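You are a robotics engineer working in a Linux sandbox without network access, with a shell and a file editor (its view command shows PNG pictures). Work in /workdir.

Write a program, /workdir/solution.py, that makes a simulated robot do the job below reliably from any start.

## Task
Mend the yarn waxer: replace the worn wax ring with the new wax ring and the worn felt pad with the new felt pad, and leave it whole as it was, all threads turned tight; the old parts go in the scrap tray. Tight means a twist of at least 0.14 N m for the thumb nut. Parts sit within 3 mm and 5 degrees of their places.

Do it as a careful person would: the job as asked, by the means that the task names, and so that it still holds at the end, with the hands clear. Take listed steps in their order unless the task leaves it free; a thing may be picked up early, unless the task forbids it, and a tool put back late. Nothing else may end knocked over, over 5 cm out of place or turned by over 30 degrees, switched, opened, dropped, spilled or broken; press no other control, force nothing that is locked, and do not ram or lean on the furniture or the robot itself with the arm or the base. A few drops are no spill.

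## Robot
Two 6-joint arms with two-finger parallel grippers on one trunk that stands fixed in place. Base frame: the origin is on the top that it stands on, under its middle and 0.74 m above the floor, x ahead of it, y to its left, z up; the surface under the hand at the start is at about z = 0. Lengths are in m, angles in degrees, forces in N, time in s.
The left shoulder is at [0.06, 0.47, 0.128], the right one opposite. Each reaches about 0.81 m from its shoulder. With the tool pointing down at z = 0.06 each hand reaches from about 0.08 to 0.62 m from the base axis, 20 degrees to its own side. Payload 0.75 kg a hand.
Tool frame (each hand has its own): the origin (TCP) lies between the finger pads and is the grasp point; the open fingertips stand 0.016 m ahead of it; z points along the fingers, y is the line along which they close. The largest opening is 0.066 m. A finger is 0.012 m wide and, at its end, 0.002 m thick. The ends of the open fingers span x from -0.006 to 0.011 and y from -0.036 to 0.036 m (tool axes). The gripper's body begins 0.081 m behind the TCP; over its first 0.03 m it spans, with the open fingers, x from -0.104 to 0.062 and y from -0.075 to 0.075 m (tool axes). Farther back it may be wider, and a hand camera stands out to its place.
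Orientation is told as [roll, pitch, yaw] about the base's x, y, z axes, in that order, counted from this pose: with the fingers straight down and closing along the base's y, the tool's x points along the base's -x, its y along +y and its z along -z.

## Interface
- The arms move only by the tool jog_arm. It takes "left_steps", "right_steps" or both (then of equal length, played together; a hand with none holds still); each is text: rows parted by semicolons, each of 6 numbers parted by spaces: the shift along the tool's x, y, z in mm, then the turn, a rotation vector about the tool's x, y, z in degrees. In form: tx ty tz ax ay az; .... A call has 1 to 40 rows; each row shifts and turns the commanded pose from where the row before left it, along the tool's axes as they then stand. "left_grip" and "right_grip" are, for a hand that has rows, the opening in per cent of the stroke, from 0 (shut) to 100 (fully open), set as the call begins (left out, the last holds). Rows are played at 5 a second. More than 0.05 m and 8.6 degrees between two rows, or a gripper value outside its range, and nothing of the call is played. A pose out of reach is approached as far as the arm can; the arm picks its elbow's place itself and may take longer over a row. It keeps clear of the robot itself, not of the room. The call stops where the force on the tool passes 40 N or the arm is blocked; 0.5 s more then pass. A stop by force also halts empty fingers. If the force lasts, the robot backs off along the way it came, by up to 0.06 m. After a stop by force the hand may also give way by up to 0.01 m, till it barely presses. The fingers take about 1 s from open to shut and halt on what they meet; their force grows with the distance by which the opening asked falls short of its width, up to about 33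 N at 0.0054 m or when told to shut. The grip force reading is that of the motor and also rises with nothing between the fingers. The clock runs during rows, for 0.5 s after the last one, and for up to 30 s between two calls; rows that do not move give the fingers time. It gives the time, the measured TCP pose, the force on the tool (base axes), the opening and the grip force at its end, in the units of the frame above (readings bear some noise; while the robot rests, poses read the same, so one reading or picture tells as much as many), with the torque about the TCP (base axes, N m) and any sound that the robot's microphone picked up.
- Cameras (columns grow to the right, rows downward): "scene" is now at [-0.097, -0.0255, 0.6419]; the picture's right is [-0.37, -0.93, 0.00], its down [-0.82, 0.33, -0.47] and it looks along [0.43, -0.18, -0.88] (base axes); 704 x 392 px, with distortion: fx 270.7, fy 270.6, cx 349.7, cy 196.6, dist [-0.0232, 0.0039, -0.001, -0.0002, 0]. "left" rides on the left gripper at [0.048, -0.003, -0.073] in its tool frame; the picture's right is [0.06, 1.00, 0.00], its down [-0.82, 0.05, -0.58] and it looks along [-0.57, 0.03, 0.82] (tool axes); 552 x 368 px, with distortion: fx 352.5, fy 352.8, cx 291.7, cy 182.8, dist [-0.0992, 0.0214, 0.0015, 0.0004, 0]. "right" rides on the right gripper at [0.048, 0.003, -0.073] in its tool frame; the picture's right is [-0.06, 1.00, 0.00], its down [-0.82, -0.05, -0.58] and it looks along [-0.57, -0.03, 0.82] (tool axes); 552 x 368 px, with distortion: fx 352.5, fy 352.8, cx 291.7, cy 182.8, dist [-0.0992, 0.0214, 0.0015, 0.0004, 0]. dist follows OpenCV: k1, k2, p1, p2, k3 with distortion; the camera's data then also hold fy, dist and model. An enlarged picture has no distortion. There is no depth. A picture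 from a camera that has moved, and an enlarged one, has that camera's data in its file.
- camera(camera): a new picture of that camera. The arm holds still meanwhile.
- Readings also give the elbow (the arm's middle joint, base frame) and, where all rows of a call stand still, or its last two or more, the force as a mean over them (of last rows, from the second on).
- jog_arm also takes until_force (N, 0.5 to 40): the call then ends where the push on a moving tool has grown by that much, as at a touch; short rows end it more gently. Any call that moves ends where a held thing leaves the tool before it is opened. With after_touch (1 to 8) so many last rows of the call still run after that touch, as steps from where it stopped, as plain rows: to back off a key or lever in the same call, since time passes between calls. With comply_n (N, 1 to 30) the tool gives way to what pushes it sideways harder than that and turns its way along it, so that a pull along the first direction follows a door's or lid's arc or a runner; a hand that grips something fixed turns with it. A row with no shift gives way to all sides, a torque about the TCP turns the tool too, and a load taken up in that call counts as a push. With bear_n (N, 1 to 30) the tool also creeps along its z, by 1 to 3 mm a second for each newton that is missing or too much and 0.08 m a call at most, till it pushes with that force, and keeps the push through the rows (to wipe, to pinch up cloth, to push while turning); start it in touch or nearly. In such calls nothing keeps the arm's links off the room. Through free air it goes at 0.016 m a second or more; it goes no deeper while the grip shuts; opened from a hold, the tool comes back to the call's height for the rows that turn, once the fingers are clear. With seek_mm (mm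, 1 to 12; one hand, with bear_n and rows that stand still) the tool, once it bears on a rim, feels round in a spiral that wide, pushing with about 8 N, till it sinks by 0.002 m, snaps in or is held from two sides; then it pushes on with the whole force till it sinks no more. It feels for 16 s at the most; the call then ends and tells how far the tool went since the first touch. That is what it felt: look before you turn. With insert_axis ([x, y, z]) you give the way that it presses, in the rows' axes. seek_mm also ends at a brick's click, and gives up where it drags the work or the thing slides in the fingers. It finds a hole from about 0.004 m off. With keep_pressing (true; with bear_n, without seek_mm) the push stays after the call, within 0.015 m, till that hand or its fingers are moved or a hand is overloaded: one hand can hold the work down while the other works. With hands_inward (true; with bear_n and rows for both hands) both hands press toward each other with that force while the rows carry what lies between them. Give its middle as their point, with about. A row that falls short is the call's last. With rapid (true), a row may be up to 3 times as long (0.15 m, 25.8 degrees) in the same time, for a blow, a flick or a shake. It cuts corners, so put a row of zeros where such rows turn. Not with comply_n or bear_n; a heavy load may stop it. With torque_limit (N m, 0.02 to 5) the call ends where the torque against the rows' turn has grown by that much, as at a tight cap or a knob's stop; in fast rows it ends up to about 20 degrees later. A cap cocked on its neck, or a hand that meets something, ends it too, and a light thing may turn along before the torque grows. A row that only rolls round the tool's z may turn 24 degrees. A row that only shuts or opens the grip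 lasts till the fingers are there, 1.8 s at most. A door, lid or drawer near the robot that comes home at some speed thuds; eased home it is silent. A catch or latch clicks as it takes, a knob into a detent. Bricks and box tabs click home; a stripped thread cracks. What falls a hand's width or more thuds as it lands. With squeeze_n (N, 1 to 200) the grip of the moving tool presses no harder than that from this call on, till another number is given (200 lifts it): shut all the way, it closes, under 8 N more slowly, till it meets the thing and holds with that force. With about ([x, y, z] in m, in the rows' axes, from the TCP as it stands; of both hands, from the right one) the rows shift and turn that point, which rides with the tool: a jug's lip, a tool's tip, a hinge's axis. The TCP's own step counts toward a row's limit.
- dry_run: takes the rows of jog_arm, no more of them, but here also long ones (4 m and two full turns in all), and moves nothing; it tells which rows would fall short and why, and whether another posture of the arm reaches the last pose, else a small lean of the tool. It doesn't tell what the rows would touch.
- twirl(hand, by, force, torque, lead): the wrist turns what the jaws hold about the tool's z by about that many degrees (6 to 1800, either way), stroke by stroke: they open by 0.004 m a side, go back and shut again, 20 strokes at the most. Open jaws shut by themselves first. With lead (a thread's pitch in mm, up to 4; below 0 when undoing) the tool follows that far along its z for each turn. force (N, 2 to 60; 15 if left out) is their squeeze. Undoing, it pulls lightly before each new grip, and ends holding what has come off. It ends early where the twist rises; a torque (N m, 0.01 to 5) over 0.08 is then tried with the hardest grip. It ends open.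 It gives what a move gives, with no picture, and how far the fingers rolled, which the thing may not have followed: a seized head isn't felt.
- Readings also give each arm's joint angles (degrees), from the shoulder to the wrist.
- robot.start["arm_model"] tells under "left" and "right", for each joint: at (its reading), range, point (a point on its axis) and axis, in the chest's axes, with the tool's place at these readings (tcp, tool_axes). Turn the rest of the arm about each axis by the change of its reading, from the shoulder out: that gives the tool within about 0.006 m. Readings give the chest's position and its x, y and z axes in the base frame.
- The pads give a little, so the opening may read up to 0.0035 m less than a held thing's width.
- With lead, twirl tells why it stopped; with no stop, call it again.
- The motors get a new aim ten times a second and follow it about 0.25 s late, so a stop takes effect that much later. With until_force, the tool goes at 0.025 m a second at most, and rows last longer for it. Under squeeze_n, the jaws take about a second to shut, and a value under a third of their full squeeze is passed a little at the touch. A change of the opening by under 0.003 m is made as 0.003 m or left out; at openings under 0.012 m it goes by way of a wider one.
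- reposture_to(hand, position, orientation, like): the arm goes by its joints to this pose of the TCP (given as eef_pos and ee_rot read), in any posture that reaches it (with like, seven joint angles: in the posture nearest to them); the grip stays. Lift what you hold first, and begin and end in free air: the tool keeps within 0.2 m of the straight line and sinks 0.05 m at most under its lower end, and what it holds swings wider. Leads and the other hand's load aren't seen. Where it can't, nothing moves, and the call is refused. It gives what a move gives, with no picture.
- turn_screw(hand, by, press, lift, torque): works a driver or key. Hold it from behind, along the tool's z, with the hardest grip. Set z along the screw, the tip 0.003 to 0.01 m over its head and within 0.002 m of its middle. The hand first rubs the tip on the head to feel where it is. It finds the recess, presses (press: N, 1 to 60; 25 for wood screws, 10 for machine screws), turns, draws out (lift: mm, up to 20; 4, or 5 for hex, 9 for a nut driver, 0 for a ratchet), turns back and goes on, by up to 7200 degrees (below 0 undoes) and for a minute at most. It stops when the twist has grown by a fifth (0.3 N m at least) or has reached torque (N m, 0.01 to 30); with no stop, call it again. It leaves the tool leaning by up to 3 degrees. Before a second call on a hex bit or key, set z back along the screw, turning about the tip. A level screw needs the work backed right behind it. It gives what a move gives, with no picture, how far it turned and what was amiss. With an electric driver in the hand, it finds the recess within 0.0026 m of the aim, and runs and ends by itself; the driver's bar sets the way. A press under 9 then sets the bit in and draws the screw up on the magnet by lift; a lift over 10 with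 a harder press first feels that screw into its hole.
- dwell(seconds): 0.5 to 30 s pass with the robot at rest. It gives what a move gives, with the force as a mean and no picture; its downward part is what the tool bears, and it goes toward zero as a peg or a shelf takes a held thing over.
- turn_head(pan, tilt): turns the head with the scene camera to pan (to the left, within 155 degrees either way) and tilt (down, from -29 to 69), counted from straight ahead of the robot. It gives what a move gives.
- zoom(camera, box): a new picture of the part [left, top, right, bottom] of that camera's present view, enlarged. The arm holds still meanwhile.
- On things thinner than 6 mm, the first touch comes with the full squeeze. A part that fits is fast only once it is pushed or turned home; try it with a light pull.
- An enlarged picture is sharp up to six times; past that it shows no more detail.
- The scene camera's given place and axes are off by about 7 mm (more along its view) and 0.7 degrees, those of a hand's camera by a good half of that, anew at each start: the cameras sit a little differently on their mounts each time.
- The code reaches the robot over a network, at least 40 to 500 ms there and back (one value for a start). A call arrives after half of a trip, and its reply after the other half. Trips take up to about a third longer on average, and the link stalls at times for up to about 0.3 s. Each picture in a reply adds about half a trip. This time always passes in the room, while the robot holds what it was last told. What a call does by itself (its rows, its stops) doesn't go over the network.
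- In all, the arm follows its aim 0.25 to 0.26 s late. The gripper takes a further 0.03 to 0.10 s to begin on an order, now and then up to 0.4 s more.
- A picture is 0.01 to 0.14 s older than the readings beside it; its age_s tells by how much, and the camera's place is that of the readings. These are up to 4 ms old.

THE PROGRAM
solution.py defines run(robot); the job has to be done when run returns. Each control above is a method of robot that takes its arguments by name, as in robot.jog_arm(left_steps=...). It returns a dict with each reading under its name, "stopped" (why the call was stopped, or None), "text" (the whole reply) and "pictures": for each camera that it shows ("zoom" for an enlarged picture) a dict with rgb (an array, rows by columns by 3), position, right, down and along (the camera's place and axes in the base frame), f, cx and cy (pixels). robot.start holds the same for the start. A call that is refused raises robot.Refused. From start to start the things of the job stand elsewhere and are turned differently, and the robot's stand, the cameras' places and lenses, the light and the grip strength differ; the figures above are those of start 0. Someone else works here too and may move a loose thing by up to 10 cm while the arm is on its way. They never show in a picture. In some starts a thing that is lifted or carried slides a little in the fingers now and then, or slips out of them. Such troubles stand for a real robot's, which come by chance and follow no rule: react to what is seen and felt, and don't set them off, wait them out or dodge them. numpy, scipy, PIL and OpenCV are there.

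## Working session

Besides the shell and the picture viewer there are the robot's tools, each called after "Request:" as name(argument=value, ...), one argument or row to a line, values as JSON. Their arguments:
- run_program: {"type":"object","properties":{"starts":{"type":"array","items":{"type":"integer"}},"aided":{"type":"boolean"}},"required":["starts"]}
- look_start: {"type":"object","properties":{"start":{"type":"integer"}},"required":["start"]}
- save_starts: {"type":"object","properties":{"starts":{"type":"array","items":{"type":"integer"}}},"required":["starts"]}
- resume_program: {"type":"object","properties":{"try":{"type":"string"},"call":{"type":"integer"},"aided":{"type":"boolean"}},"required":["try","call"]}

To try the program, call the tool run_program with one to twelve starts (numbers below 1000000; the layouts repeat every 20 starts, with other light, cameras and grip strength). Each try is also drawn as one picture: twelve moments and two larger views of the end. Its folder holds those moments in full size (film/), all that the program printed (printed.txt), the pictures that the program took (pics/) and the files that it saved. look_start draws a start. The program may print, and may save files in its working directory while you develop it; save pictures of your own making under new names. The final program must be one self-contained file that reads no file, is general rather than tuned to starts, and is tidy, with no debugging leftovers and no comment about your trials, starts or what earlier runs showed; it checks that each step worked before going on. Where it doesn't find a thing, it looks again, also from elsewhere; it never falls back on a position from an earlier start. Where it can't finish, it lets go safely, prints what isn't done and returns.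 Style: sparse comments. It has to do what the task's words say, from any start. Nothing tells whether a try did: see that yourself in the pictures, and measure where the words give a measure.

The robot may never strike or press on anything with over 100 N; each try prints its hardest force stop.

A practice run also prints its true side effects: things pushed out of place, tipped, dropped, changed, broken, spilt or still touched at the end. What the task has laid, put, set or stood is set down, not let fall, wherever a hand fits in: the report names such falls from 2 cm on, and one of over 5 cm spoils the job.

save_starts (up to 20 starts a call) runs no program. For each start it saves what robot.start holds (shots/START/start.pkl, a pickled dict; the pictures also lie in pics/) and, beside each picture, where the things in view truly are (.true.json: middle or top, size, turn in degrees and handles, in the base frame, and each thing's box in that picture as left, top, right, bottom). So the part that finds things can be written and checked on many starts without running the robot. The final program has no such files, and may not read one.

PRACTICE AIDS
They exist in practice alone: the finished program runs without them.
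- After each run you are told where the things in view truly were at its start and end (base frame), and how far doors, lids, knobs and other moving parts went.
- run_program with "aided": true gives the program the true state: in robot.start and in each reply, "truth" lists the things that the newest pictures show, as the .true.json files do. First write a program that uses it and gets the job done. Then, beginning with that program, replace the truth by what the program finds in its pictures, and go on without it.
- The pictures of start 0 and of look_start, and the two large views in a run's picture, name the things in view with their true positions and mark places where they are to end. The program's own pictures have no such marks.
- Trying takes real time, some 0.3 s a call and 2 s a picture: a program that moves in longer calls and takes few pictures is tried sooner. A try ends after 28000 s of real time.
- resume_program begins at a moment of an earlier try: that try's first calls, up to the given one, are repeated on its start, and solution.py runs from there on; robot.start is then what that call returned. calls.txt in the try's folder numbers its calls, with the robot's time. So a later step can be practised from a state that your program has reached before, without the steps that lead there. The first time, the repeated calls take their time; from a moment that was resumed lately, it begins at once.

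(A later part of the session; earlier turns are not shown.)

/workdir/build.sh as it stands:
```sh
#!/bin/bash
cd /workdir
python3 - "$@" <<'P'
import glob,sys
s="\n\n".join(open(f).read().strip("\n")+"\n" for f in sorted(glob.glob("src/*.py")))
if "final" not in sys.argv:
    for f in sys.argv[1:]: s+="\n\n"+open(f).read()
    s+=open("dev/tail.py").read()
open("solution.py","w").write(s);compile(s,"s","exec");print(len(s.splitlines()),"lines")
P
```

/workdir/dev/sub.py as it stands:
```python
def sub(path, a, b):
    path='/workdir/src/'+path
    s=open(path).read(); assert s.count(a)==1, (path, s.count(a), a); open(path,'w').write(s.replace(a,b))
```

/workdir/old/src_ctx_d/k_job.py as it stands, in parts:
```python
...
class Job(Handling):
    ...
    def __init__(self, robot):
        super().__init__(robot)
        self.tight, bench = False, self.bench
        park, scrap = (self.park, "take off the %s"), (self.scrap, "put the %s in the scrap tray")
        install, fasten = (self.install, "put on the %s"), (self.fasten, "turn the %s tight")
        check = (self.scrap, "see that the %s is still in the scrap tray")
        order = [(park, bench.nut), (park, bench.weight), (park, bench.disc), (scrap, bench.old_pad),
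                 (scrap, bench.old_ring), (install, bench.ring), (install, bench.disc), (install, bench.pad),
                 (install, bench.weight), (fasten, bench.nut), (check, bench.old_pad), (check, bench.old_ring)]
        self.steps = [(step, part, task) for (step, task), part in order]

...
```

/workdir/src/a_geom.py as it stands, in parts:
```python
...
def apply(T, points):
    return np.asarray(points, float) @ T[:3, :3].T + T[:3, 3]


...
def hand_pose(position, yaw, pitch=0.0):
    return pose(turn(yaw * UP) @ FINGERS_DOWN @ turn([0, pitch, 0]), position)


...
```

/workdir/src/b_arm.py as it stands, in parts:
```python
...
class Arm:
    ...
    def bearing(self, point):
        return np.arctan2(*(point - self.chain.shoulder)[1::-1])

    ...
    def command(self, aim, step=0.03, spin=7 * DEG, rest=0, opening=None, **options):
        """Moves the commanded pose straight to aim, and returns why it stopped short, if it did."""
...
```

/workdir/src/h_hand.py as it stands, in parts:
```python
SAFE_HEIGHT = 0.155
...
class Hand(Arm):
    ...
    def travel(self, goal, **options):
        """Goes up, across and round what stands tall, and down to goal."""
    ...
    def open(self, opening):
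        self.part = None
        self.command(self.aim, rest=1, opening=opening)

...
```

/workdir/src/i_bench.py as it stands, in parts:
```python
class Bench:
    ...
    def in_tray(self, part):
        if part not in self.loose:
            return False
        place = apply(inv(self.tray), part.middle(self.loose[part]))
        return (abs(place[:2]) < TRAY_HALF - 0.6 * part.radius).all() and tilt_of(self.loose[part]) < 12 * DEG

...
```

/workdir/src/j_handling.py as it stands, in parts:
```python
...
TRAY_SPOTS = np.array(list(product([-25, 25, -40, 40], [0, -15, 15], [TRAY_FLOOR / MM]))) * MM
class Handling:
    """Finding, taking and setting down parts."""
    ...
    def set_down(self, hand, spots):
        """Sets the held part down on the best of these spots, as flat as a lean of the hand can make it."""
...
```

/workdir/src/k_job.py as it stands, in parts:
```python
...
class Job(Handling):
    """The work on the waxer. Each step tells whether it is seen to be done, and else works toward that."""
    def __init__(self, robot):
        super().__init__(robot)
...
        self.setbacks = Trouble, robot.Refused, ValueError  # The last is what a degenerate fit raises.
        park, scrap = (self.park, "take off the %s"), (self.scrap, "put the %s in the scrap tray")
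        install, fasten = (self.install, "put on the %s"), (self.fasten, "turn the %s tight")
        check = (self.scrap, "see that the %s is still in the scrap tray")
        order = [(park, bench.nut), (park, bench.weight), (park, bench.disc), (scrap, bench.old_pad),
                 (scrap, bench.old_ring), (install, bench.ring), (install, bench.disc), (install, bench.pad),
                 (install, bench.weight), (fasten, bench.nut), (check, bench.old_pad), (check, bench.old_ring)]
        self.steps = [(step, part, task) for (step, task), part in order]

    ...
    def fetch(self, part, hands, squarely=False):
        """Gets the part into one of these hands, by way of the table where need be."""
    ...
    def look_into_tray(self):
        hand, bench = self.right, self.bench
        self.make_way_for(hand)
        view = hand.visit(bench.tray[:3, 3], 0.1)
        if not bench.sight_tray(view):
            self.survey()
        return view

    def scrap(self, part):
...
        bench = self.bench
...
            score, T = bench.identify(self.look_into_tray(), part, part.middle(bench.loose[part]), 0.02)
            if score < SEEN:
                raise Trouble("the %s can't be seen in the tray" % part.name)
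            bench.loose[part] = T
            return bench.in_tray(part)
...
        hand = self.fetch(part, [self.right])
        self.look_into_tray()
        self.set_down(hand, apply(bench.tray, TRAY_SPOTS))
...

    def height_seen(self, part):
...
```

Request:
run_program(
  starts=[89,90,91,92,94,95,96,97,98,99],
  aided=true,
)

```text
start 89: the program ran to its end; ended at 910 s after 586 calls; force stops 0; side effects: none; picture: runs/053_start89/film.png
truly, at the start (base frame, m): yarn waxer middle [0.345, -0.089, 0.054], turned -81.0 degrees; porcelain disc middle [0.345, -0.089, 0.039], turned -81.0 degrees; wax ring middle [0.207, 0.18, 0.02], turned -176.0 degrees; porcelain disc middle [0.345, -0.089, 0.064], turned -81.0 degrees; felt pad middle [0.315, 0.181, 0.017], turned 137.0 degrees; brass weight middle [0.345, -0.089, 0.086], turned -81.0 degrees; thumb nut middle [0.345, -0.089, 0.105], turned -81.0 degrees; worn wax ring middle [0.345, -0.089, 0.052], turned -81.0 degrees; worn felt pad middle [0.345, -0.089, 0.073], turned -81.0 degrees; scrap tray top [0.263, -0.303, 0.004], turned -84.0 degrees; leaflet middle [0.551, -0.144, 0.133], turned -92.0 degrees; scrap tray middle [0.263, -0.303, 0.011], turned -84.0 degrees; waxer parts board middle [0.279, 0.212, 0.006], turned -97.0 degrees
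truly, at the end (base frame, m): yarn waxer middle [0.345, -0.089, 0.054], turned -81.0 degrees; porcelain disc middle [0.345, -0.089, 0.039], turned -81.0 degrees; wax ring middle [0.345, -0.089, 0.052], turned 148.0 degrees; porcelain disc middle [0.345, -0.09, 0.064], turned -96.0 degrees; felt pad middle [0.345, -0.089, 0.073], turned 76.0 degrees; brass weight middle [0.345, -0.09, 0.086], turned 165.0 degrees; thumb nut middle [0.345, -0.089, 0.105], turned -116.0 degrees; worn wax ring middle [0.259, -0.282, 0.012], turned -61.0 degrees; worn felt pad middle [0.262, -0.333, 0.009], turned -74.0 degrees; scrap tray top [0.263, -0.302, 0.004], turned -84.0 degrees; scrap tray middle [0.263, -0.302, 0.011], turned -84.0 degrees; waxer parts board middle [0.279, 0.212, 0.006], turned -97.0 degrees; leaflet middle [0.551, -0.144, 0.133], turned -92.0 degrees
TEST DROP brass weight [ 254. -138.]
Trouble: the brass weight slipped out of the fingers
Trouble: the brass weight slipped out of the fingers

start 90: the program ran to its end; ended at 958 s after 624 calls; force stops 0; side effects: none; picture: runs/053_start90/film.png
truly, at the start (base frame, m): yarn waxer middle [0.197, -0.051, 0.054], turned -41.0 degrees; porcelain disc middle [0.197, -0.051, 0.039], turned -41.0 degrees; wax ring middle [0.228, 0.192, 0.02], turned 177.0 degrees; porcelain disc middle [0.197, -0.051, 0.064], turned -41.0 degrees; felt pad middle [0.406, 0.189, 0.017], turned 130.0 degrees; brass weight middle [0.197, -0.051, 0.086], turned -41.0 degrees; thumb nut middle [0.197, -0.051, 0.105], turned -41.0 degrees; scrap tray top [0.346, -0.301, 0.004], turned -70.0 degrees; scrap tray middle [0.346, -0.301, 0.011], turned -70.0 degrees; waxer parts board middle [0.332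, 0.267, 0.006], turned -91.0 degrees; leaflet middle [0.595, 0.088, 0.133], turned -93.0 degrees
truly, at the end (base frame, m): yarn waxer middle [0.197, -0.051, 0.054], turned -41.0 degrees; porcelain disc middle [0.197, -0.051, 0.039], turned -40.0 degrees; porcelain disc middle [0.197, -0.051, 0.064], turned -40.0 degrees; brass weight middle [0.197, -0.051, 0.086], turned -16.0 degrees; thumb nut middle [0.197, -0.051, 0.105], turned -120.0 degrees; worn wax ring middle [0.339, -0.332, 0.012], turned -52.0 degrees; worn felt pad middle [0.335, -0.282, 0.009], turned -37.0 degrees; scrap tray top [0.346, -0.301, 0.004], turned -70.0 degrees; scrap tray middle [0.346, -0.301, 0.011], turned -70.0 degrees; waxer parts board middle [0.332, 0.267, 0.006], turned -91.0 degrees
TEST DROP brass weight [197. -55.]
Trouble: the brass weight slipped out of the fingers
TEST DROP thumb nut [271. -46.]
Trouble: the thumb nut slipped out of the fingers

start 91: the program ran to its end; ended at 901 s after 616 calls; force stops 0; side effects: waxer worn felt was dropped, not set down; picture: runs/053_start91/film.png
truly, at the start (base frame, m): yarn waxer middle [0.337, -0.121, 0.054], turned -79.0 degrees; porcelain disc middle [0.337, -0.121, 0.039], turned -79.0 degrees; wax ring middle [0.293, 0.199, 0.02], turned -111.0 degrees; porcelain disc middle [0.337, -0.121, 0.064], turned -79.0 degrees; felt pad middle [0.379, 0.242, 0.017], turned 165.0 degrees; brass weight middle [0.337, -0.121, 0.086], turned -79.0 degrees; thumb nut middle [0.337, -0.121, 0.105], turned -79.0 degrees; worn wax ring middle [0.337, -0.121, 0.052], turned -79.0 degrees; worn felt pad middle [0.337, -0.121, 0.073], turned -79.0 degrees; scrap tray top [0.309, -0.368, 0.004], turned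 -86.0 degrees; leaflet middle [0.556, -0.193, 0.133], turned -81.0 degrees; scrap tray middle [0.309, -0.368, 0.011], turned -86.0 degrees; waxer parts board middle [0.332, 0.202, 0.006], turned -76.0 degrees
truly, at the end (base frame, m): yarn waxer middle [0.337, -0.121, 0.054], turned -79.0 degrees; porcelain disc middle [0.337, -0.121, 0.039], turned -81.0 degrees; wax ring middle [0.337, -0.121, 0.052], turned -169.0 degrees; porcelain disc middle [0.337, -0.121, 0.064], turned -81.0 degrees; felt pad middle [0.337, -0.121, 0.073], turned 123.0 degrees; brass weight middle [0.337, -0.121, 0.086], turned -80.0 degrees; thumb nut middle [0.337, -0.121, 0.105], turned -140.0 degrees; worn wax ring middle [0.321, -0.346, 0.012], turned -119.0 degrees; worn felt pad middle [0.271, -0.372, 0.009], turned -83.0 degrees; scrap tray top [0.309, -0.368, 0.004], turned -86.0 degrees; scrap tray middle [0.309, -0.368, 0.011], turned -86.0 degrees; waxer parts board middle [0.332, 0.202, 0.006], turned -76.0 degrees; leaflet middle [0.556, -0.193, 0.133], turned -81.0 degrees
TEST DROP worn felt pad [ 267. -371.]
Trouble: the worn felt pad slipped out of the fingers
Trouble: the new felt pad has shifted in the fingers
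TEST DROP brass weight [ 334. -124.]
Trouble: the brass weight slipped out of the fingers

start 92: the program ran to its end; ended at 1020 s after 619 calls; force stops 0; side effects: none; picture: runs/053_start92/film.png
truly, at the start (base frame, m): yarn waxer middle [0.253, -0.028, 0.054], turned -103.0 degrees; porcelain disc middle [0.253, -0.028, 0.039], turned -103.0 degrees; wax ring middle [0.347, 0.214, 0.02], turned 107.0 degrees; porcelain disc middle [0.253, -0.028, 0.064], turned -103.0 degrees; felt pad middle [0.229, 0.268, 0.013], turned -104.0 degrees; brass weight middle [0.253, -0.028, 0.086], turned -103.0 degrees; thumb nut middle [0.253, -0.028, 0.105], turned -103.0 degrees; scrap tray top [0.303, -0.27, 0.004], turned -107.0 degrees; waxer parts board middle [0.345, 0.255, 0.006], turned -90.0 degrees; scrap tray middle [0.303, -0.27, 0.011], turned -107.0 degrees; leaflet middle [0.585, 0.035, 0.133], turned -85.0 degrees
truly, at the end (base frame, m): yarn waxer middle [0.253, -0.029, 0.054], turned -103.0 degrees; porcelain disc middle [0.252, -0.028, 0.039], turned -102.0 degrees; porcelain disc middle [0.252, -0.029, 0.064], turned -99.0 degrees; felt pad middle [0.253, -0.028, 0.073], turned 134.0 degrees; brass weight middle [0.252, -0.029, 0.086], turned -91.0 degrees; thumb nut middle [0.253, -0.029, 0.105], turned -166.0 degrees; worn wax ring middle [0.311, -0.301, 0.012], turned 140.0 degrees; worn felt pad middle [0.308, -0.249, 0.009], turned -119.0 degrees; scrap tray top [0.306, -0.267, 0.004], turned -107.0 degrees; scrap tray middle [0.306, -0.267, 0.011], turned -107.0 degrees; waxer parts board middle [0.345, 0.255, 0.006], turned -90.0 degrees
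TEST DROP worn wax ring [245. -87.]
Trouble: the worn wax ring slipped out of the fingers
TEST DROP new wax ring [274. 123.]
Trouble: the new wax ring slipped out of the fingers
Trouble: the new wax ring isn't where it was
Trouble: the fingers met something beside the new felt pad

start 94: the program ran to its end; ended at 1586 s after 756 calls; force stops 0; side effects: none; picture: runs/053_start94/film.png
truly, at the start (base frame, m): yarn waxer middle [0.177, -0.093, 0.054], turned -60.0 degrees; porcelain disc middle [0.177, -0.093, 0.039], turned -60.0 degrees; wax ring middle [0.171, 0.152, 0.02], turned -25.0 degrees; porcelain disc middle [0.177, -0.093, 0.064], turned -60.0 degrees; felt pad middle [0.252, 0.131, 0.017], turned -95.0 degrees; brass weight middle [0.177, -0.093, 0.086], turned -60.0 degrees; thumb nut middle [0.177, -0.093, 0.105], turned -60.0 degrees; scrap tray top [0.253, -0.38, 0.004], turned -92.0 degrees; scrap tray middle [0.253, -0.38, 0.011], turned -92.0 degrees; leaflet middle [0.501, -0.112, 0.133], turned -88.0 degrees
truly, at the end (base frame, m): yarn waxer middle [0.177, -0.093, 0.054], turned -60.0 degrees; porcelain disc middle [0.177, -0.092, 0.039], turned -60.0 degrees; porcelain disc middle [0.176, -0.092, 0.064], turned -62.0 degrees; brass weight middle [0.177, -0.093, 0.086], turned -57.0 degrees; thumb nut middle [-0.138, -0.209, 0.015], turned 173.0 degrees; worn wax ring middle [0.247, -0.401, 0.012], turned -75.0 degrees; worn felt pad middle [0.25, -0.352, 0.009], turned -8.0 degrees; scrap tray top [0.254, -0.38, 0.004], turned -92.0 degrees; scrap tray middle [0.254, -0.38, 0.011], turned -92.0 degrees; waxer parts board middle [0.23, 0.17, 0.006], turned -101.0 degrees; leaflet middle [0.501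, -0.112, 0.133], turned -88.0 degrees
TEST DROP new wax ring [235.  44.]
Trouble: the new wax ring slipped out of the fingers
Trouble: the new felt pad isn't where it was
TEST DROP thumb nut [ 145. -114.]
Trouble: the thumb nut slipped out of the fingers
Trouble: the thumb nut isn't where it was
Trouble: the thumb nut can't be found
Trouble: the thumb nut isn't where it was
Trouble: the thumb nut isn't where it was
Trouble: the thumb nut isn't where it was
Trouble: the thumb nut isn't where it was
Trouble: the thumb nut can't be found
Trouble: the thumb nut can't be found
Trouble: the thumb nut can't be found
Trouble: the thumb nut isn't where it was
Giving up: the thumb nut can't be brought to its place
Not done: turn the thumb nut tight
Not done: see that the worn felt pad is still in the scrap tray
Not done: see that the worn wax ring is still in the scrap tray

start 95: the program ran to its end; ended at 891 s after 592 calls; force stops 0; side effects: waxer worn felt was dropped, not set down; picture: runs/053_start95/film.png
truly, at the start (base frame, m): yarn waxer middle [0.186, -0.174, 0.054], turned -129.0 degrees; porcelain disc middle [0.186, -0.174, 0.039], turned -129.0 degrees; wax ring middle [0.185, 0.125, 0.02], turned 125.0 degrees; porcelain disc middle [0.186, -0.174, 0.064], turned -129.0 degrees; felt pad middle [0.242, 0.077, 0.017], turned 105.0 degrees; brass weight middle [0.186, -0.174, 0.086], turned -129.0 degrees; thumb nut middle [0.186, -0.174, 0.105], turned -129.0 degrees; scrap tray top [0.234, -0.452, 0.004], turned -80.0 degrees; scrap tray middle [0.234, -0.452, 0.011], turned -80.0 degrees; leaflet middle [0.501, -0.214, 0.133], turned -87.0 degrees
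truly, at the end (base frame, m): yarn waxer middle [0.186, -0.175, 0.054], turned -129.0 degrees; porcelain disc middle [0.186, -0.174, 0.039], turned -128.0 degrees; porcelain disc middle [0.187, -0.175, 0.064], turned -128.0 degrees; felt pad middle [0.186, -0.175, 0.073], turned 50.0 degrees; brass weight middle [0.186, -0.175, 0.086], turned -152.0 degrees; thumb nut middle [0.186, -0.175, 0.105], turned 173.0 degrees; worn wax ring middle [0.234, -0.42, 0.012], turned -165.0 degrees; worn felt pad middle [0.227, -0.463, 0.009], turned 152.0 degrees; scrap tray top [0.238, -0.447, 0.004], turned -80.0 degrees; scrap tray middle [0.238, -0.447, 0.011], turned -80.0 degrees; leaflet middle [0.501, -0.214, 0.133], turned -87.0 degrees; waxer parts board middle [0.225, 0.107, 0.006], turned -97.0 degrees
TEST DROP worn felt pad [ 227. -472.]
Trouble: the worn felt pad slipped out of the fingers
TEST DROP worn wax ring [ 191. -216.]
Trouble: the worn wax ring slipped out of the fingers
Trouble: the new felt pad slipped out of the fingers

start 96: the program ran to its end; ended at 948 s after 589 calls; force stops 0; side effects: none; picture: runs/053_start96/film.png
truly, at the start (base frame, m): yarn waxer middle [0.152, -0.166, 0.054], turned -49.0 degrees; porcelain disc middle [0.152, -0.166, 0.039], turned -49.0 degrees; wax ring middle [0.198, 0.061, 0.02], turned -143.0 degrees; porcelain disc middle [0.152, -0.166, 0.064], turned -49.0 degrees; felt pad middle [0.218, 0.138, 0.017], turned 62.0 degrees; brass weight middle [0.152, -0.166, 0.086], turned -49.0 degrees; thumb nut middle [0.152, -0.166, 0.105], turned -49.0 degrees; scrap tray top [0.274, -0.406, 0.004], turned -75.0 degrees; scrap tray middle [0.274, -0.406, 0.011], turned -75.0 degrees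; leaflet middle [0.481, -0.124, 0.133], turned -92.0 degrees
truly, at the end (base frame, m): yarn waxer middle [0.151, -0.169, 0.054], turned -49.0 degrees; porcelain disc middle [0.151, -0.169, 0.039], turned -52.0 degrees; porcelain disc middle [0.151, -0.169, 0.064], turned -94.0 degrees; felt pad middle [0.151, -0.169, 0.073], turned 94.0 degrees; brass weight middle [0.151, -0.169, 0.086], turned -100.0 degrees; thumb nut middle [0.151, -0.169, 0.105], turned 43.0 degrees; worn wax ring middle [0.29, -0.425, 0.012], turned -108.0 degrees; worn felt pad middle [0.265, -0.383, 0.009], turned -42.0 degrees; scrap tray top [0.274, -0.405, 0.004], turned -75.0 degrees; scrap tray middle [0.274, -0.405, 0.011], turned -75.0 degrees; leaflet middle [0.481, -0.124, 0.133], turned -92.0 degrees; waxer parts board middle [0.245, 0.105, 0.006], turned -90.0 degrees
Trouble: the new wax ring isn't where it was
TEST DROP porcelain disc [ 180. -158.]
Trouble: the porcelain disc slipped out of the fingers
Trouble: the porcelain disc slipped out of the fingers
TEST DROP new felt pad [208.  24.]
Trouble: the new felt pad slipped out of the fingers

start 97: the program ran to its end; ended at 890 s after 596 calls; force stops 0; side effects: waxer worn wax was dropped, not set down; picture: runs/053_start97/film.png
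truly, at the start (base frame, m): yarn waxer middle [0.183, -0.05, 0.054], turned -112.0 degrees; porcelain disc middle [0.183, -0.05, 0.039], turned -112.0 degrees; wax ring middle [0.279, 0.25, 0.02], turned 46.0 degrees; porcelain disc middle [0.183, -0.05, 0.064], turned -112.0 degrees; felt pad middle [0.234, 0.184, 0.017], turned -154.0 degrees; brass weight middle [0.183, -0.05, 0.086], turned -112.0 degrees; thumb nut middle [0.183, -0.05, 0.105], turned -112.0 degrees; scrap tray top [0.278, -0.347, 0.004], turned -76.0 degrees; waxer parts board middle [0.297, 0.226, 0.006], turned -93.0 degrees; scrap tray middle [0.278, -0.347, 0.011], turned -76.0 degrees; leaflet middle [0.546, -0.078, 0.133], turned -84.0 degrees
truly, at the end (base frame, m): yarn waxer middle [0.182, -0.052, 0.054], turned -112.0 degrees; porcelain disc middle [0.182, -0.051, 0.039], turned -113.0 degrees; porcelain disc middle [0.182, -0.052, 0.064], turned -112.0 degrees; felt pad middle [0.182, -0.051, 0.073], turned -100.0 degrees; brass weight middle [0.181, -0.052, 0.086], turned -115.0 degrees; thumb nut middle [0.182, -0.052, 0.105], turned -152.0 degrees; worn wax ring middle [0.266, -0.375, 0.012], turned -148.0 degrees; worn felt pad middle [0.269, -0.326, 0.009], turned 167.0 degrees; scrap tray top [0.277, -0.347, 0.004], turned -76.0 degrees; scrap tray middle [0.277, -0.347, 0.011], turned -76.0 degrees; waxer parts board middle [0.297, 0.226, 0.006], turned -93.0 degrees
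Trouble: the brass weight slipped out of the fingers
Trouble: the worn felt pad slipped out of the fingers
TEST DROP worn wax ring [ 261. -370.]
Trouble: the worn wax ring slipped out of the fingers
TEST DROP new felt pad [292.   7.]
Trouble: the new felt pad slipped out of the fingers

start 98: the program ran to its end; ended at 918 s after 550 calls; force stops 0; side effects: none; picture: runs/053_start98/film.png
truly, at the start (base frame, m): yarn waxer middle [0.313, -0.077, 0.054], turned -69.0 degrees; porcelain disc middle [0.313, -0.077, 0.039], turned -69.0 degrees; wax ring middle [0.179, 0.185, 0.02], turned -3.0 degrees; porcelain disc middle [0.313, -0.077, 0.064], turned -69.0 degrees; felt pad middle [0.267, 0.162, 0.017], turned 24.0 degrees; brass weight middle [0.313, -0.077, 0.086], turned -69.0 degrees; thumb nut middle [0.313, -0.077, 0.105], turned -69.0 degrees; worn wax ring middle [0.313, -0.077, 0.052], turned -69.0 degrees; worn felt pad middle [0.313, -0.077, 0.073], turned -69.0 degrees; scrap tray top [0.34, -0.308, 0.004], turned -105.0 degrees; scrap tray middle [0.34, -0.308, 0.011], turned -105.0 degrees; waxer parts board middle [0.28, 0.185, 0.006], turned -103.0 degrees; leaflet middle [0.56, -0.059, 0.133], turned -93.0 degrees
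truly, at the end (base frame, m): yarn waxer middle [0.313, -0.077, 0.054], turned -69.0 degrees; porcelain disc middle [0.313, -0.077, 0.039], turned -67.0 degrees; wax ring middle [0.313, -0.077, 0.052], turned -26.0 degrees; porcelain disc middle [0.313, -0.077, 0.064], turned -78.0 degrees; felt pad middle [0.313, -0.076, 0.073], turned -55.0 degrees; brass weight middle [0.313, -0.077, 0.086], turned -67.0 degrees; thumb nut middle [0.313, -0.077, 0.105], turned -123.0 degrees; worn wax ring middle [0.345, -0.286, 0.012], turned -66.0 degrees; worn felt pad middle [0.328, -0.336, 0.009], turned -79.0 degrees; scrap tray top [0.339, -0.309, 0.004], turned -105.0 degrees; scrap tray middle [0.339, -0.309, 0.011], turned -105.0 degrees; waxer parts board middle [0.28, 0.185, 0.006], turned -103.0 degrees
TEST DROP new wax ring [180.  30.]
Trouble: the new wax ring slipped out of the fingers
TEST DROP porcelain disc [312. -77.]
Trouble: the porcelain disc slipped out of the fingers
Trouble: the new felt pad isn't where it was

start 99: the program ran to its end; ended at 790 s after 551 calls; force stops 0; side effects: waxer worn wax was dropped, not set down; picture: runs/053_start99/film.png
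truly, at the start (base frame, m): yarn waxer middle [0.191, -0.03, 0.054], turned -108.0 degrees; porcelain disc middle [0.191, -0.03, 0.039], turned -108.0 degrees; wax ring middle [0.361, 0.245, 0.02], turned 115.0 degrees; porcelain disc middle [0.191, -0.03, 0.064], turned -108.0 degrees; felt pad middle [0.259, 0.236, 0.017], turned -105.0 degrees; brass weight middle [0.191, -0.03, 0.086], turned -108.0 degrees; thumb nut middle [0.191, -0.03, 0.105], turned -108.0 degrees; worn felt pad middle [0.191, -0.03, 0.073], turned -108.0 degrees; scrap tray top [0.334, -0.295, 0.004], turned -97.0 degrees; waxer parts board middle [0.294, 0.239, 0.006], turned -88.0 degrees; leaflet middle [0.541, -0.104, 0.133], turned -88.0 degrees; scrap tray middle [0.334, -0.295, 0.011], turned -97.0 degrees
truly, at the end (base frame, m): yarn waxer middle [0.191, -0.031, 0.054], turned -108.0 degrees; porcelain disc middle [0.191, -0.031, 0.039], turned -108.0 degrees; porcelain disc middle [0.191, -0.031, 0.064], turned -107.0 degrees; felt pad middle [0.191, -0.031, 0.073], turned 13.0 degrees; brass weight middle [0.191, -0.031, 0.086], turned -112.0 degrees; thumb nut middle [0.191, -0.031, 0.105], turned -169.0 degrees; worn wax ring middle [0.302, -0.326, 0.012], turned -149.0 degrees; worn felt pad middle [0.333, -0.274, 0.009], turned -118.0 degrees; scrap tray top [0.334, -0.295, 0.004], turned -97.0 degrees; scrap tray middle [0.334, -0.295, 0.011], turned -97.0 degrees; waxer parts board middle [0.294, 0.239, 0.006], turned -88.0 degrees
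TEST DROP worn wax ring [ 313. -322.]
Trouble: the worn wax ring slipped out of the fingers
```

```bash
cd /workdir && grep -c SHORT runs/053*/log.txt | cut -d: -f2 | tr '\n' ' '; python3 - <<'P'
exec(open('/workdir/dev/sub.py').read())
sub('k_job.py','''        self.tight, bench = False, self.bench
''','''        self.tight, self.scrapped, bench = False, set(), self.bench
''')
sub('k_job.py','''    def scrap(self, part):
        bench = self.bench
        if bench.in_tray(part):
''','''    def scrap(self, part):
        """Lays a part flat in the tray. One that has merely fallen in is taken up and laid down properly."""
        bench = self.bench
        if part in self.scrapped and bench.in_tray(part):
''')
sub('k_job.py','''        hand = self.fetch(part, [self.right])
        self.look_into_tray()
        self.set_down(hand, apply(bench.tray, TRAY_SPOTS))
''','''        self.scrapped.discard(part)
        hand = self.fetch(part, [self.right])
        self.look_into_tray()
        self.set_down(hand, apply(bench.tray, TRAY_SPOTS))
        self.scrapped.add(part)
''')
P
cat > dev/drop3.py <<'P'
_set_down = Handling.set_down
_DONE = set()
def _set_down2(self, hand, spots):
    if hand.part.name.startswith("worn") and len(spots) > 5 and hand.part not in _DONE:
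        _DONE.add(hand.part)
        rng = np.random.default_rng(int(self.bench.robot.start["pictures"]["scene"]["rgb"].sum()) + len(_DONE))
        p = apply(self.bench.tray, [rng.uniform(-0.06, 0.06), rng.uniform(-0.045, 0.045), SAFE_HEIGHT])
        hand.travel(hand_pose(p, hand.bearing(p)))
        hand.command(hand.aim, rest=2, opening=0.06); hand.command(hand.aim, rest=3, opening=0)
    return _set_down(self, hand, spots)
Handling.set_down = _set_down2
_init0 = Job.__init__
def _init1(self, robot):
    _init0(self, robot); self.steps = self.steps[:5] + self.steps[-2:]
Job.__init__ = _init1
P
awk 'length>120' src/*.py; ./build.sh dev/drop3.py
```

```text
0 1 0 0 0 0 0 0 0 0 1835 lines
```

Request:
run_program(
  starts=[100,101,103,105,107,109,111,115],
  aided=true,
)

```text
start 100: the program ran to its end; ended at 476 s after 296 calls; force stops 0; side effects: waxer worn felt was dropped, not set down; picture: runs/054_start100/film.png
truly, at the start (base frame, m): yarn waxer middle [0.233, -0.053, 0.054], turned -66.0 degrees; porcelain disc middle [0.233, -0.053, 0.039], turned -66.0 degrees; wax ring middle [0.263, 0.159, 0.02], turned 143.0 degrees; porcelain disc middle [0.233, -0.053, 0.064], turned -66.0 degrees; felt pad middle [0.18, 0.205, 0.017], turned -45.0 degrees; brass weight middle [0.233, -0.053, 0.086], turned -66.0 degrees; thumb nut middle [0.233, -0.053, 0.105], turned -66.0 degrees; scrap tray top [0.344, -0.312, 0.004], turned -83.0 degrees; waxer parts board middle [0.288, 0.201, 0.006], turned -84.0 degrees; scrap tray middle [0.344, -0.312, 0.011], turned -83.0 degrees; leaflet middle [0.552, -0.024, 0.133], turned -87.0 degrees
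truly, at the end (base frame, m): yarn waxer middle [0.233, -0.053, 0.054], turned -66.0 degrees; porcelain disc middle [0.232, -0.054, 0.04], turned -66.0 degrees; wax ring middle [0.263, 0.159, 0.02], turned 143.0 degrees; porcelain disc middle [0.115, -0.212, 0.005], turned -60.0 degrees; felt pad middle [0.18, 0.205, 0.017], turned -45.0 degrees; brass weight middle [0.106, -0.15, 0.008], turned -43.0 degrees; thumb nut middle [0.195, -0.213, 0.01], turned -119.0 degrees; worn wax ring middle [0.34, -0.286, 0.012], turned -37.0 degrees; worn felt pad middle [0.346, -0.339, 0.009], turned -105.0 degrees; scrap tray top [0.345, -0.312, 0.004], turned -83.0 degrees; scrap tray middle [0.345, -0.312, 0.011], turned -83.0 degrees; waxer parts board middle [0.288, 0.201, 0.006], turned -84.0 degrees
Trouble: the worn felt pad slipped out of the fingers
Trouble: the worn wax ring slipped out of the fingers

start 101: the program ran to its end; ended at 661 s after 307 calls; force stops 0; side effects: waxer worn felt was dropped, not set down; picture: runs/054_start101/film.png
truly, at the start (base frame, m): yarn waxer middle [0.156, -0.09, 0.054], turned -99.0 degrees; porcelain disc middle [0.156, -0.09, 0.039], turned -99.0 degrees; wax ring middle [0.133, 0.153, 0.02], turned -90.0 degrees; porcelain disc middle [0.156, -0.09, 0.064], turned -99.0 degrees; felt pad middle [0.214, 0.185, 0.017], turned -132.0 degrees; brass weight middle [0.156, -0.09, 0.086], turned -99.0 degrees; thumb nut middle [0.156, -0.09, 0.105], turned -99.0 degrees; scrap tray top [0.218, -0.331, 0.004], turned -60.0 degrees; leaflet middle [0.502, -0.117, 0.133], turned -92.0 degrees; waxer parts board middle [0.229, 0.171, 0.006], turned -101.0 degrees; scrap tray middle [0.218, -0.331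, 0.011], turned -60.0 degrees
truly, at the end (base frame, m): yarn waxer middle [0.155, -0.091, 0.054], turned -99.0 degrees; porcelain disc middle [0.155, -0.091, 0.04], turned -98.0 degrees; wax ring middle [0.133, 0.153, 0.02], turned -90.0 degrees; porcelain disc middle [0.296, -0.083, 0.005], turned -114.0 degrees; felt pad middle [0.214, 0.185, 0.017], turned -132.0 degrees; brass weight middle [0.245, -0.194, 0.008], turned -113.0 degrees; thumb nut middle [0.266, -0.142, 0.01], turned -156.0 degrees; worn wax ring middle [0.228, -0.36, 0.012], turned 9.0 degrees; worn felt pad middle [0.193, -0.323, 0.009], turned -68.0 degrees; scrap tray top [0.212, -0.34, 0.004], turned -59.0 degrees; scrap tray middle [0.212, -0.34, 0.011], turned -59.0 degrees; waxer parts board middle [0.229, 0.171, 0.006], turned -101.0 degrees; leaflet middle [0.502, -0.117, 0.133], turned -92.0 degrees
Trouble: the worn felt pad slipped out of the fingers
Trouble: the worn wax ring slipped out of the fingers

start 103: the program ran to its end; ended at 565 s after 303 calls; force stops 0; side effects: waxer worn felt was dropped, not set down; waxer worn wax was dropped, not set down; picture: runs/054_start103/film.png
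truly, at the start (base frame, m): yarn waxer middle [0.219, -0.12, 0.054], turned -106.0 degrees; porcelain disc middle [0.219, -0.12, 0.039], turned -106.0 degrees; wax ring middle [0.17, 0.129, 0.02], turned 136.0 degrees; porcelain disc middle [0.219, -0.12, 0.064], turned -106.0 degrees; felt pad middle [0.262, 0.141, 0.017], turned 138.0 degrees; brass weight middle [0.219, -0.12, 0.086], turned -106.0 degrees; thumb nut middle [0.219, -0.12, 0.105], turned -106.0 degrees; worn felt pad middle [0.219, -0.12, 0.073], turned -106.0 degrees; scrap tray top [0.218, -0.345, 0.004], turned -83.0 degrees; leaflet middle [0.431, -0.123, 0.133], turned -90.0 degrees; scrap tray middle [0.218, -0.345, 0.011], turned -83.0 degrees; waxer parts board middle [0.198, 0.15, 0.006], turned -89.0 degrees
truly, at the end (base frame, m): yarn waxer middle [0.219, -0.12, 0.054], turned -106.0 degrees; porcelain disc middle [0.22, -0.121, 0.04], turned -105.0 degrees; wax ring middle [0.17, 0.129, 0.02], turned 136.0 degrees; porcelain disc middle [0.05, -0.133, 0.005], turned 12.0 degrees; felt pad middle [0.262, 0.141, 0.017], turned 138.0 degrees; brass weight middle [0.089, -0.224, 0.008], turned -76.0 degrees; thumb nut middle [0.1, -0.164, 0.01], turned -134.0 degrees; worn wax ring middle [0.202, -0.372, 0.012], turned -120.0 degrees; worn felt pad middle [0.209, -0.323, 0.009], turned -56.0 degrees; scrap tray top [0.218, -0.346, 0.004], turned -83.0 degrees; scrap tray middle [0.218, -0.346, 0.011], turned -83.0 degrees; leaflet middle [0.431, -0.123, 0.133], turned -90.0 degrees; waxer parts board middle [0.198, 0.15, 0.006], turned -89.0 degrees
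Trouble: the right arm doesn't follow
Trouble: the right arm doesn't follow
Trouble: the worn felt pad slipped out of the fingers
Trouble: the worn wax ring slipped out of the fingers

start 105: the program ran to its end; ended at 535 s after 334 calls; force stops 0; side effects: waxer worn felt was dropped, not set down; picture: runs/054_start105/film.png
truly, at the start (base frame, m): yarn waxer middle [0.26, 0.006, 0.054], turned -71.0 degrees; porcelain disc middle [0.26, 0.006, 0.039], turned -71.0 degrees; wax ring middle [0.247, 0.226, 0.02], turned -114.0 degrees; porcelain disc middle [0.26, 0.006, 0.064], turned -71.0 degrees; felt pad middle [0.417, 0.214, 0.017], turned -16.0 degrees; brass weight middle [0.26, 0.006, 0.086], turned -71.0 degrees; thumb nut middle [0.26, 0.006, 0.105], turned -71.0 degrees; worn felt pad middle [0.26, 0.006, 0.073], turned -71.0 degrees; scrap tray top [0.33, -0.267, 0.004], turned -87.0 degrees; waxer parts board middle [0.346, 0.273, 0.006], turned -87.0 degrees; scrap tray middle [0.33, -0.267, 0.011], turned -87.0 degrees; leaflet middle [0.606, -0.034, 0.133], turned -88.0 degrees
truly, at the end (base frame, m): yarn waxer middle [0.257, 0.003, 0.054], turned -70.0 degrees; porcelain disc middle [0.257, 0.003, 0.04], turned -70.0 degrees; wax ring middle [0.247, 0.226, 0.02], turned -114.0 degrees; porcelain disc middle [0.14, -0.137, 0.005], turned -62.0 degrees; felt pad middle [0.417, 0.214, 0.017], turned -16.0 degrees; brass weight middle [0.38, -0.052, 0.008], turned -79.0 degrees; thumb nut middle [0.219, -0.156, 0.01], turned 14.0 degrees; worn wax ring middle [0.312, -0.284, 0.012], turned -58.0 degrees; worn felt pad middle [0.326, -0.238, 0.009], turned -98.0 degrees; scrap tray top [0.332, -0.255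, 0.004], turned -89.0 degrees; waxer parts board middle [0.346, 0.273, 0.006], turned -87.0 degrees; scrap tray middle [0.332, -0.255, 0.011], turned -89.0 degrees
Trouble: the worn felt pad slipped out of the fingers
Trouble: the worn felt pad slipped out of the fingers
Trouble: the worn wax ring slipped out of the fingers

start 107: the program ran to its end; ended at 493 s after 321 calls; force stops 0; side effects: waxer worn wax was dropped, not set down; waxer worn felt was dropped, not set down; picture: runs/054_start107/film.png
truly, at the start (base frame, m): yarn waxer middle [0.205, -0.153, 0.054], turned -141.0 degrees; porcelain disc middle [0.205, -0.153, 0.039], turned -141.0 degrees; wax ring middle [0.146, 0.056, 0.02], turned -47.0 degrees; porcelain disc middle [0.205, -0.153, 0.064], turned -141.0 degrees; felt pad middle [0.212, 0.154, 0.017], turned -109.0 degrees; brass weight middle [0.205, -0.153, 0.086], turned -141.0 degrees; thumb nut middle [0.205, -0.153, 0.105], turned -141.0 degrees; scrap tray top [0.236, -0.427, 0.004], turned -93.0 degrees; scrap tray middle [0.236, -0.427, 0.011], turned -93.0 degrees; leaflet middle [0.494, -0.116, 0.133], turned -95.0 degrees
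truly, at the end (base frame, m): yarn waxer middle [0.205, -0.153, 0.054], turned -141.0 degrees; porcelain disc middle [0.205, -0.153, 0.04], turned -138.0 degrees; wax ring middle [0.146, 0.056, 0.02], turned -47.0 degrees; porcelain disc middle [0.355, -0.46, 0.005], turned 158.0 degrees; felt pad middle [0.212, 0.154, 0.017], turned -109.0 degrees; brass weight middle [0.048, -0.16, 0.008], turned -112.0 degrees; thumb nut middle [0.239, -0.274, 0.01], turned -66.0 degrees; worn wax ring middle [0.227, -0.402, 0.012], turned 62.0 degrees; worn felt pad middle [0.265, -0.472, 0.009], turned 159.0 degrees; scrap tray top [0.245, -0.43, 0.004], turned -93.0 degrees; scrap tray middle [0.245, -0.43, 0.011], turned -93.0 degrees; leaflet middle [0.494, -0.116, 0.133], turned -95.0 degrees; waxer parts board middle [0.242, 0.123, 0.006], turned -94.0 degrees
Trouble: the worn felt pad slipped out of the fingers
Trouble: the worn wax ring slipped out of the fingers

start 109: the program ran to its end; ended at 558 s after 289 calls; force stops 0; side effects: waxer worn wax was dropped, not set down; waxer worn felt was dropped, not set down; picture: runs/054_start109/film.png
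truly, at the start (base frame, m): yarn waxer middle [0.345, -0.089, 0.054], turned -81.0 degrees; porcelain disc middle [0.345, -0.089, 0.039], turned -81.0 degrees; wax ring middle [0.207, 0.18, 0.02], turned -176.0 degrees; porcelain disc middle [0.345, -0.089, 0.064], turned -81.0 degrees; felt pad middle [0.315, 0.181, 0.017], turned 137.0 degrees; brass weight middle [0.345, -0.089, 0.086], turned -81.0 degrees; thumb nut middle [0.345, -0.089, 0.105], turned -81.0 degrees; worn wax ring middle [0.345, -0.089, 0.052], turned -81.0 degrees; worn felt pad middle [0.345, -0.089, 0.073], turned -81.0 degrees; scrap tray top [0.263, -0.303, 0.004], turned -84.0 degrees; waxer parts board middle [0.279, 0.212, 0.006], turned -97.0 degrees; scrap tray middle [0.263, -0.303, 0.011], turned -84.0 degrees; leaflet middle [0.551, -0.144, 0.133], turned -92.0 degrees
truly, at the end (base frame, m): yarn waxer middle [0.345, -0.09, 0.054], turned -81.0 degrees; porcelain disc middle [0.344, -0.089, 0.04], turned -81.0 degrees; wax ring middle [0.207, 0.18, 0.02], turned -176.0 degrees; porcelain disc middle [0.131, -0.152, 0.005], turned -61.0 degrees; felt pad middle [0.315, 0.181, 0.017], turned 137.0 degrees; brass weight middle [0.216, -0.161, 0.008], turned -44.0 degrees; thumb nut middle [0.198, -0.101, 0.01], turned -105.0 degrees; worn wax ring middle [0.259, -0.286, 0.012], turned -97.0 degrees; worn felt pad middle [0.261, -0.337, 0.009], turned -53.0 degrees; scrap tray top [0.264, -0.306, 0.004], turned -84.0 degrees; scrap tray middle [0.264, -0.306, 0.011], turned -84.0 degrees; waxer parts board middle [0.279, 0.212, 0.006], turned -97.0 degrees; leaflet middle [0.551, -0.144, 0.133], turned -92.0 degrees
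Trouble: the worn felt pad slipped out of the fingers
Trouble: the worn wax ring slipped out of the fingers

start 111: the program ran to its end; ended at 528 s after 303 calls; force stops 0; side effects: waxer worn felt was dropped, not set down; waxer worn wax was dropped, not set down; picture: runs/054_start111/film.png
truly, at the start (base frame, m): yarn waxer middle [0.337, -0.121, 0.054], turned -79.0 degrees; porcelain disc middle [0.337, -0.121, 0.039], turned -79.0 degrees; wax ring middle [0.293, 0.199, 0.02], turned -111.0 degrees; porcelain disc middle [0.337, -0.121, 0.064], turned -79.0 degrees; felt pad middle [0.379, 0.242, 0.017], turned 165.0 degrees; brass weight middle [0.337, -0.121, 0.086], turned -79.0 degrees; thumb nut middle [0.337, -0.121, 0.105], turned -79.0 degrees; worn wax ring middle [0.337, -0.121, 0.052], turned -79.0 degrees; worn felt pad middle [0.337, -0.121, 0.073], turned -79.0 degrees; scrap tray top [0.309, -0.368, 0.004], turned -86.0 degrees; leaflet middle [0.556, -0.193, 0.133], turned -81.0 degrees; scrap tray middle [0.309, -0.368, 0.011], turned -86.0 degrees; waxer parts board middle [0.333, 0.202, 0.006], turned -76.0 degrees
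truly, at the end (base frame, m): yarn waxer middle [0.336, -0.122, 0.054], turned -79.0 degrees; porcelain disc middle [0.336, -0.122, 0.04], turned -80.0 degrees; wax ring middle [0.293, 0.199, 0.02], turned -111.0 degrees; porcelain disc middle [0.172, -0.166, 0.005], turned -58.0 degrees; felt pad middle [0.379, 0.242, 0.017], turned 165.0 degrees; brass weight middle [0.211, -0.235, 0.008], turned -71.0 degrees; thumb nut middle [0.201, -0.118, 0.01], turned -142.0 degrees; worn wax ring middle [0.323, -0.395, 0.012], turned 136.0 degrees; worn felt pad middle [0.3, -0.351, 0.009], turned -53.0 degrees; scrap tray top [0.309, -0.368, 0.004], turned -87.0 degrees; scrap tray middle [0.309, -0.368, 0.011], turned -87.0 degrees; waxer parts board middle [0.333, 0.202, 0.006], turned -76.0 degrees; leaflet middle [0.556, -0.193, 0.133], turned -81.0 degrees
Trouble: the worn felt pad slipped out of the fingers
Trouble: the worn wax ring slipped out of the fingers

start 115: the program ran to its end; ended at 535 s after 319 calls; force stops 0; side effects: waxer worn wax was dropped, not set down; picture: runs/054_start115/film.png
truly, at the start (base frame, m): yarn waxer middle [0.186, -0.174, 0.054], turned -129.0 degrees; porcelain disc middle [0.186, -0.174, 0.039], turned -129.0 degrees; wax ring middle [0.185, 0.125, 0.02], turned 125.0 degrees; porcelain disc middle [0.186, -0.174, 0.064], turned -129.0 degrees; felt pad middle [0.242, 0.077, 0.017], turned 105.0 degrees; brass weight middle [0.186, -0.174, 0.086], turned -129.0 degrees; thumb nut middle [0.186, -0.174, 0.105], turned -129.0 degrees; worn felt pad middle [0.186, -0.174, 0.073], turned -129.0 degrees; scrap tray top [0.234, -0.452, 0.004], turned -80.0 degrees; leaflet middle [0.501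, -0.214, 0.133], turned -87.0 degrees; scrap tray middle [0.234, -0.452, 0.011], turned -80.0 degrees
truly, at the end (base frame, m): yarn waxer middle [0.186, -0.174, 0.054], turned -129.0 degrees; porcelain disc middle [0.186, -0.175, 0.04], turned -129.0 degrees; wax ring middle [0.185, 0.125, 0.02], turned 125.0 degrees; porcelain disc middle [0.313, -0.187, 0.005], turned -106.0 degrees; felt pad middle [0.242, 0.077, 0.017], turned 105.0 degrees; brass weight middle [0.27, -0.27, 0.008], turned -159.0 degrees; thumb nut middle [0.064, -0.173, 0.01], turned -146.0 degrees; worn wax ring middle [0.257, -0.477, 0.012], turned 178.0 degrees; worn felt pad middle [0.226, -0.435, 0.009], turned 133.0 degrees; scrap tray top [0.235, -0.462, 0.004], turned -74.0 degrees; scrap tray middle [0.235, -0.462, 0.011], turned -74.0 degrees; leaflet middle [0.501, -0.214, 0.133], turned -87.0 degrees; waxer parts board middle [0.225, 0.107, 0.006], turned -97.0 degrees
Trouble: the worn felt pad slipped out of the fingers
Trouble: the worn felt pad slipped out of the fingers
Trouble: the worn wax ring slipped out of the fingers
```

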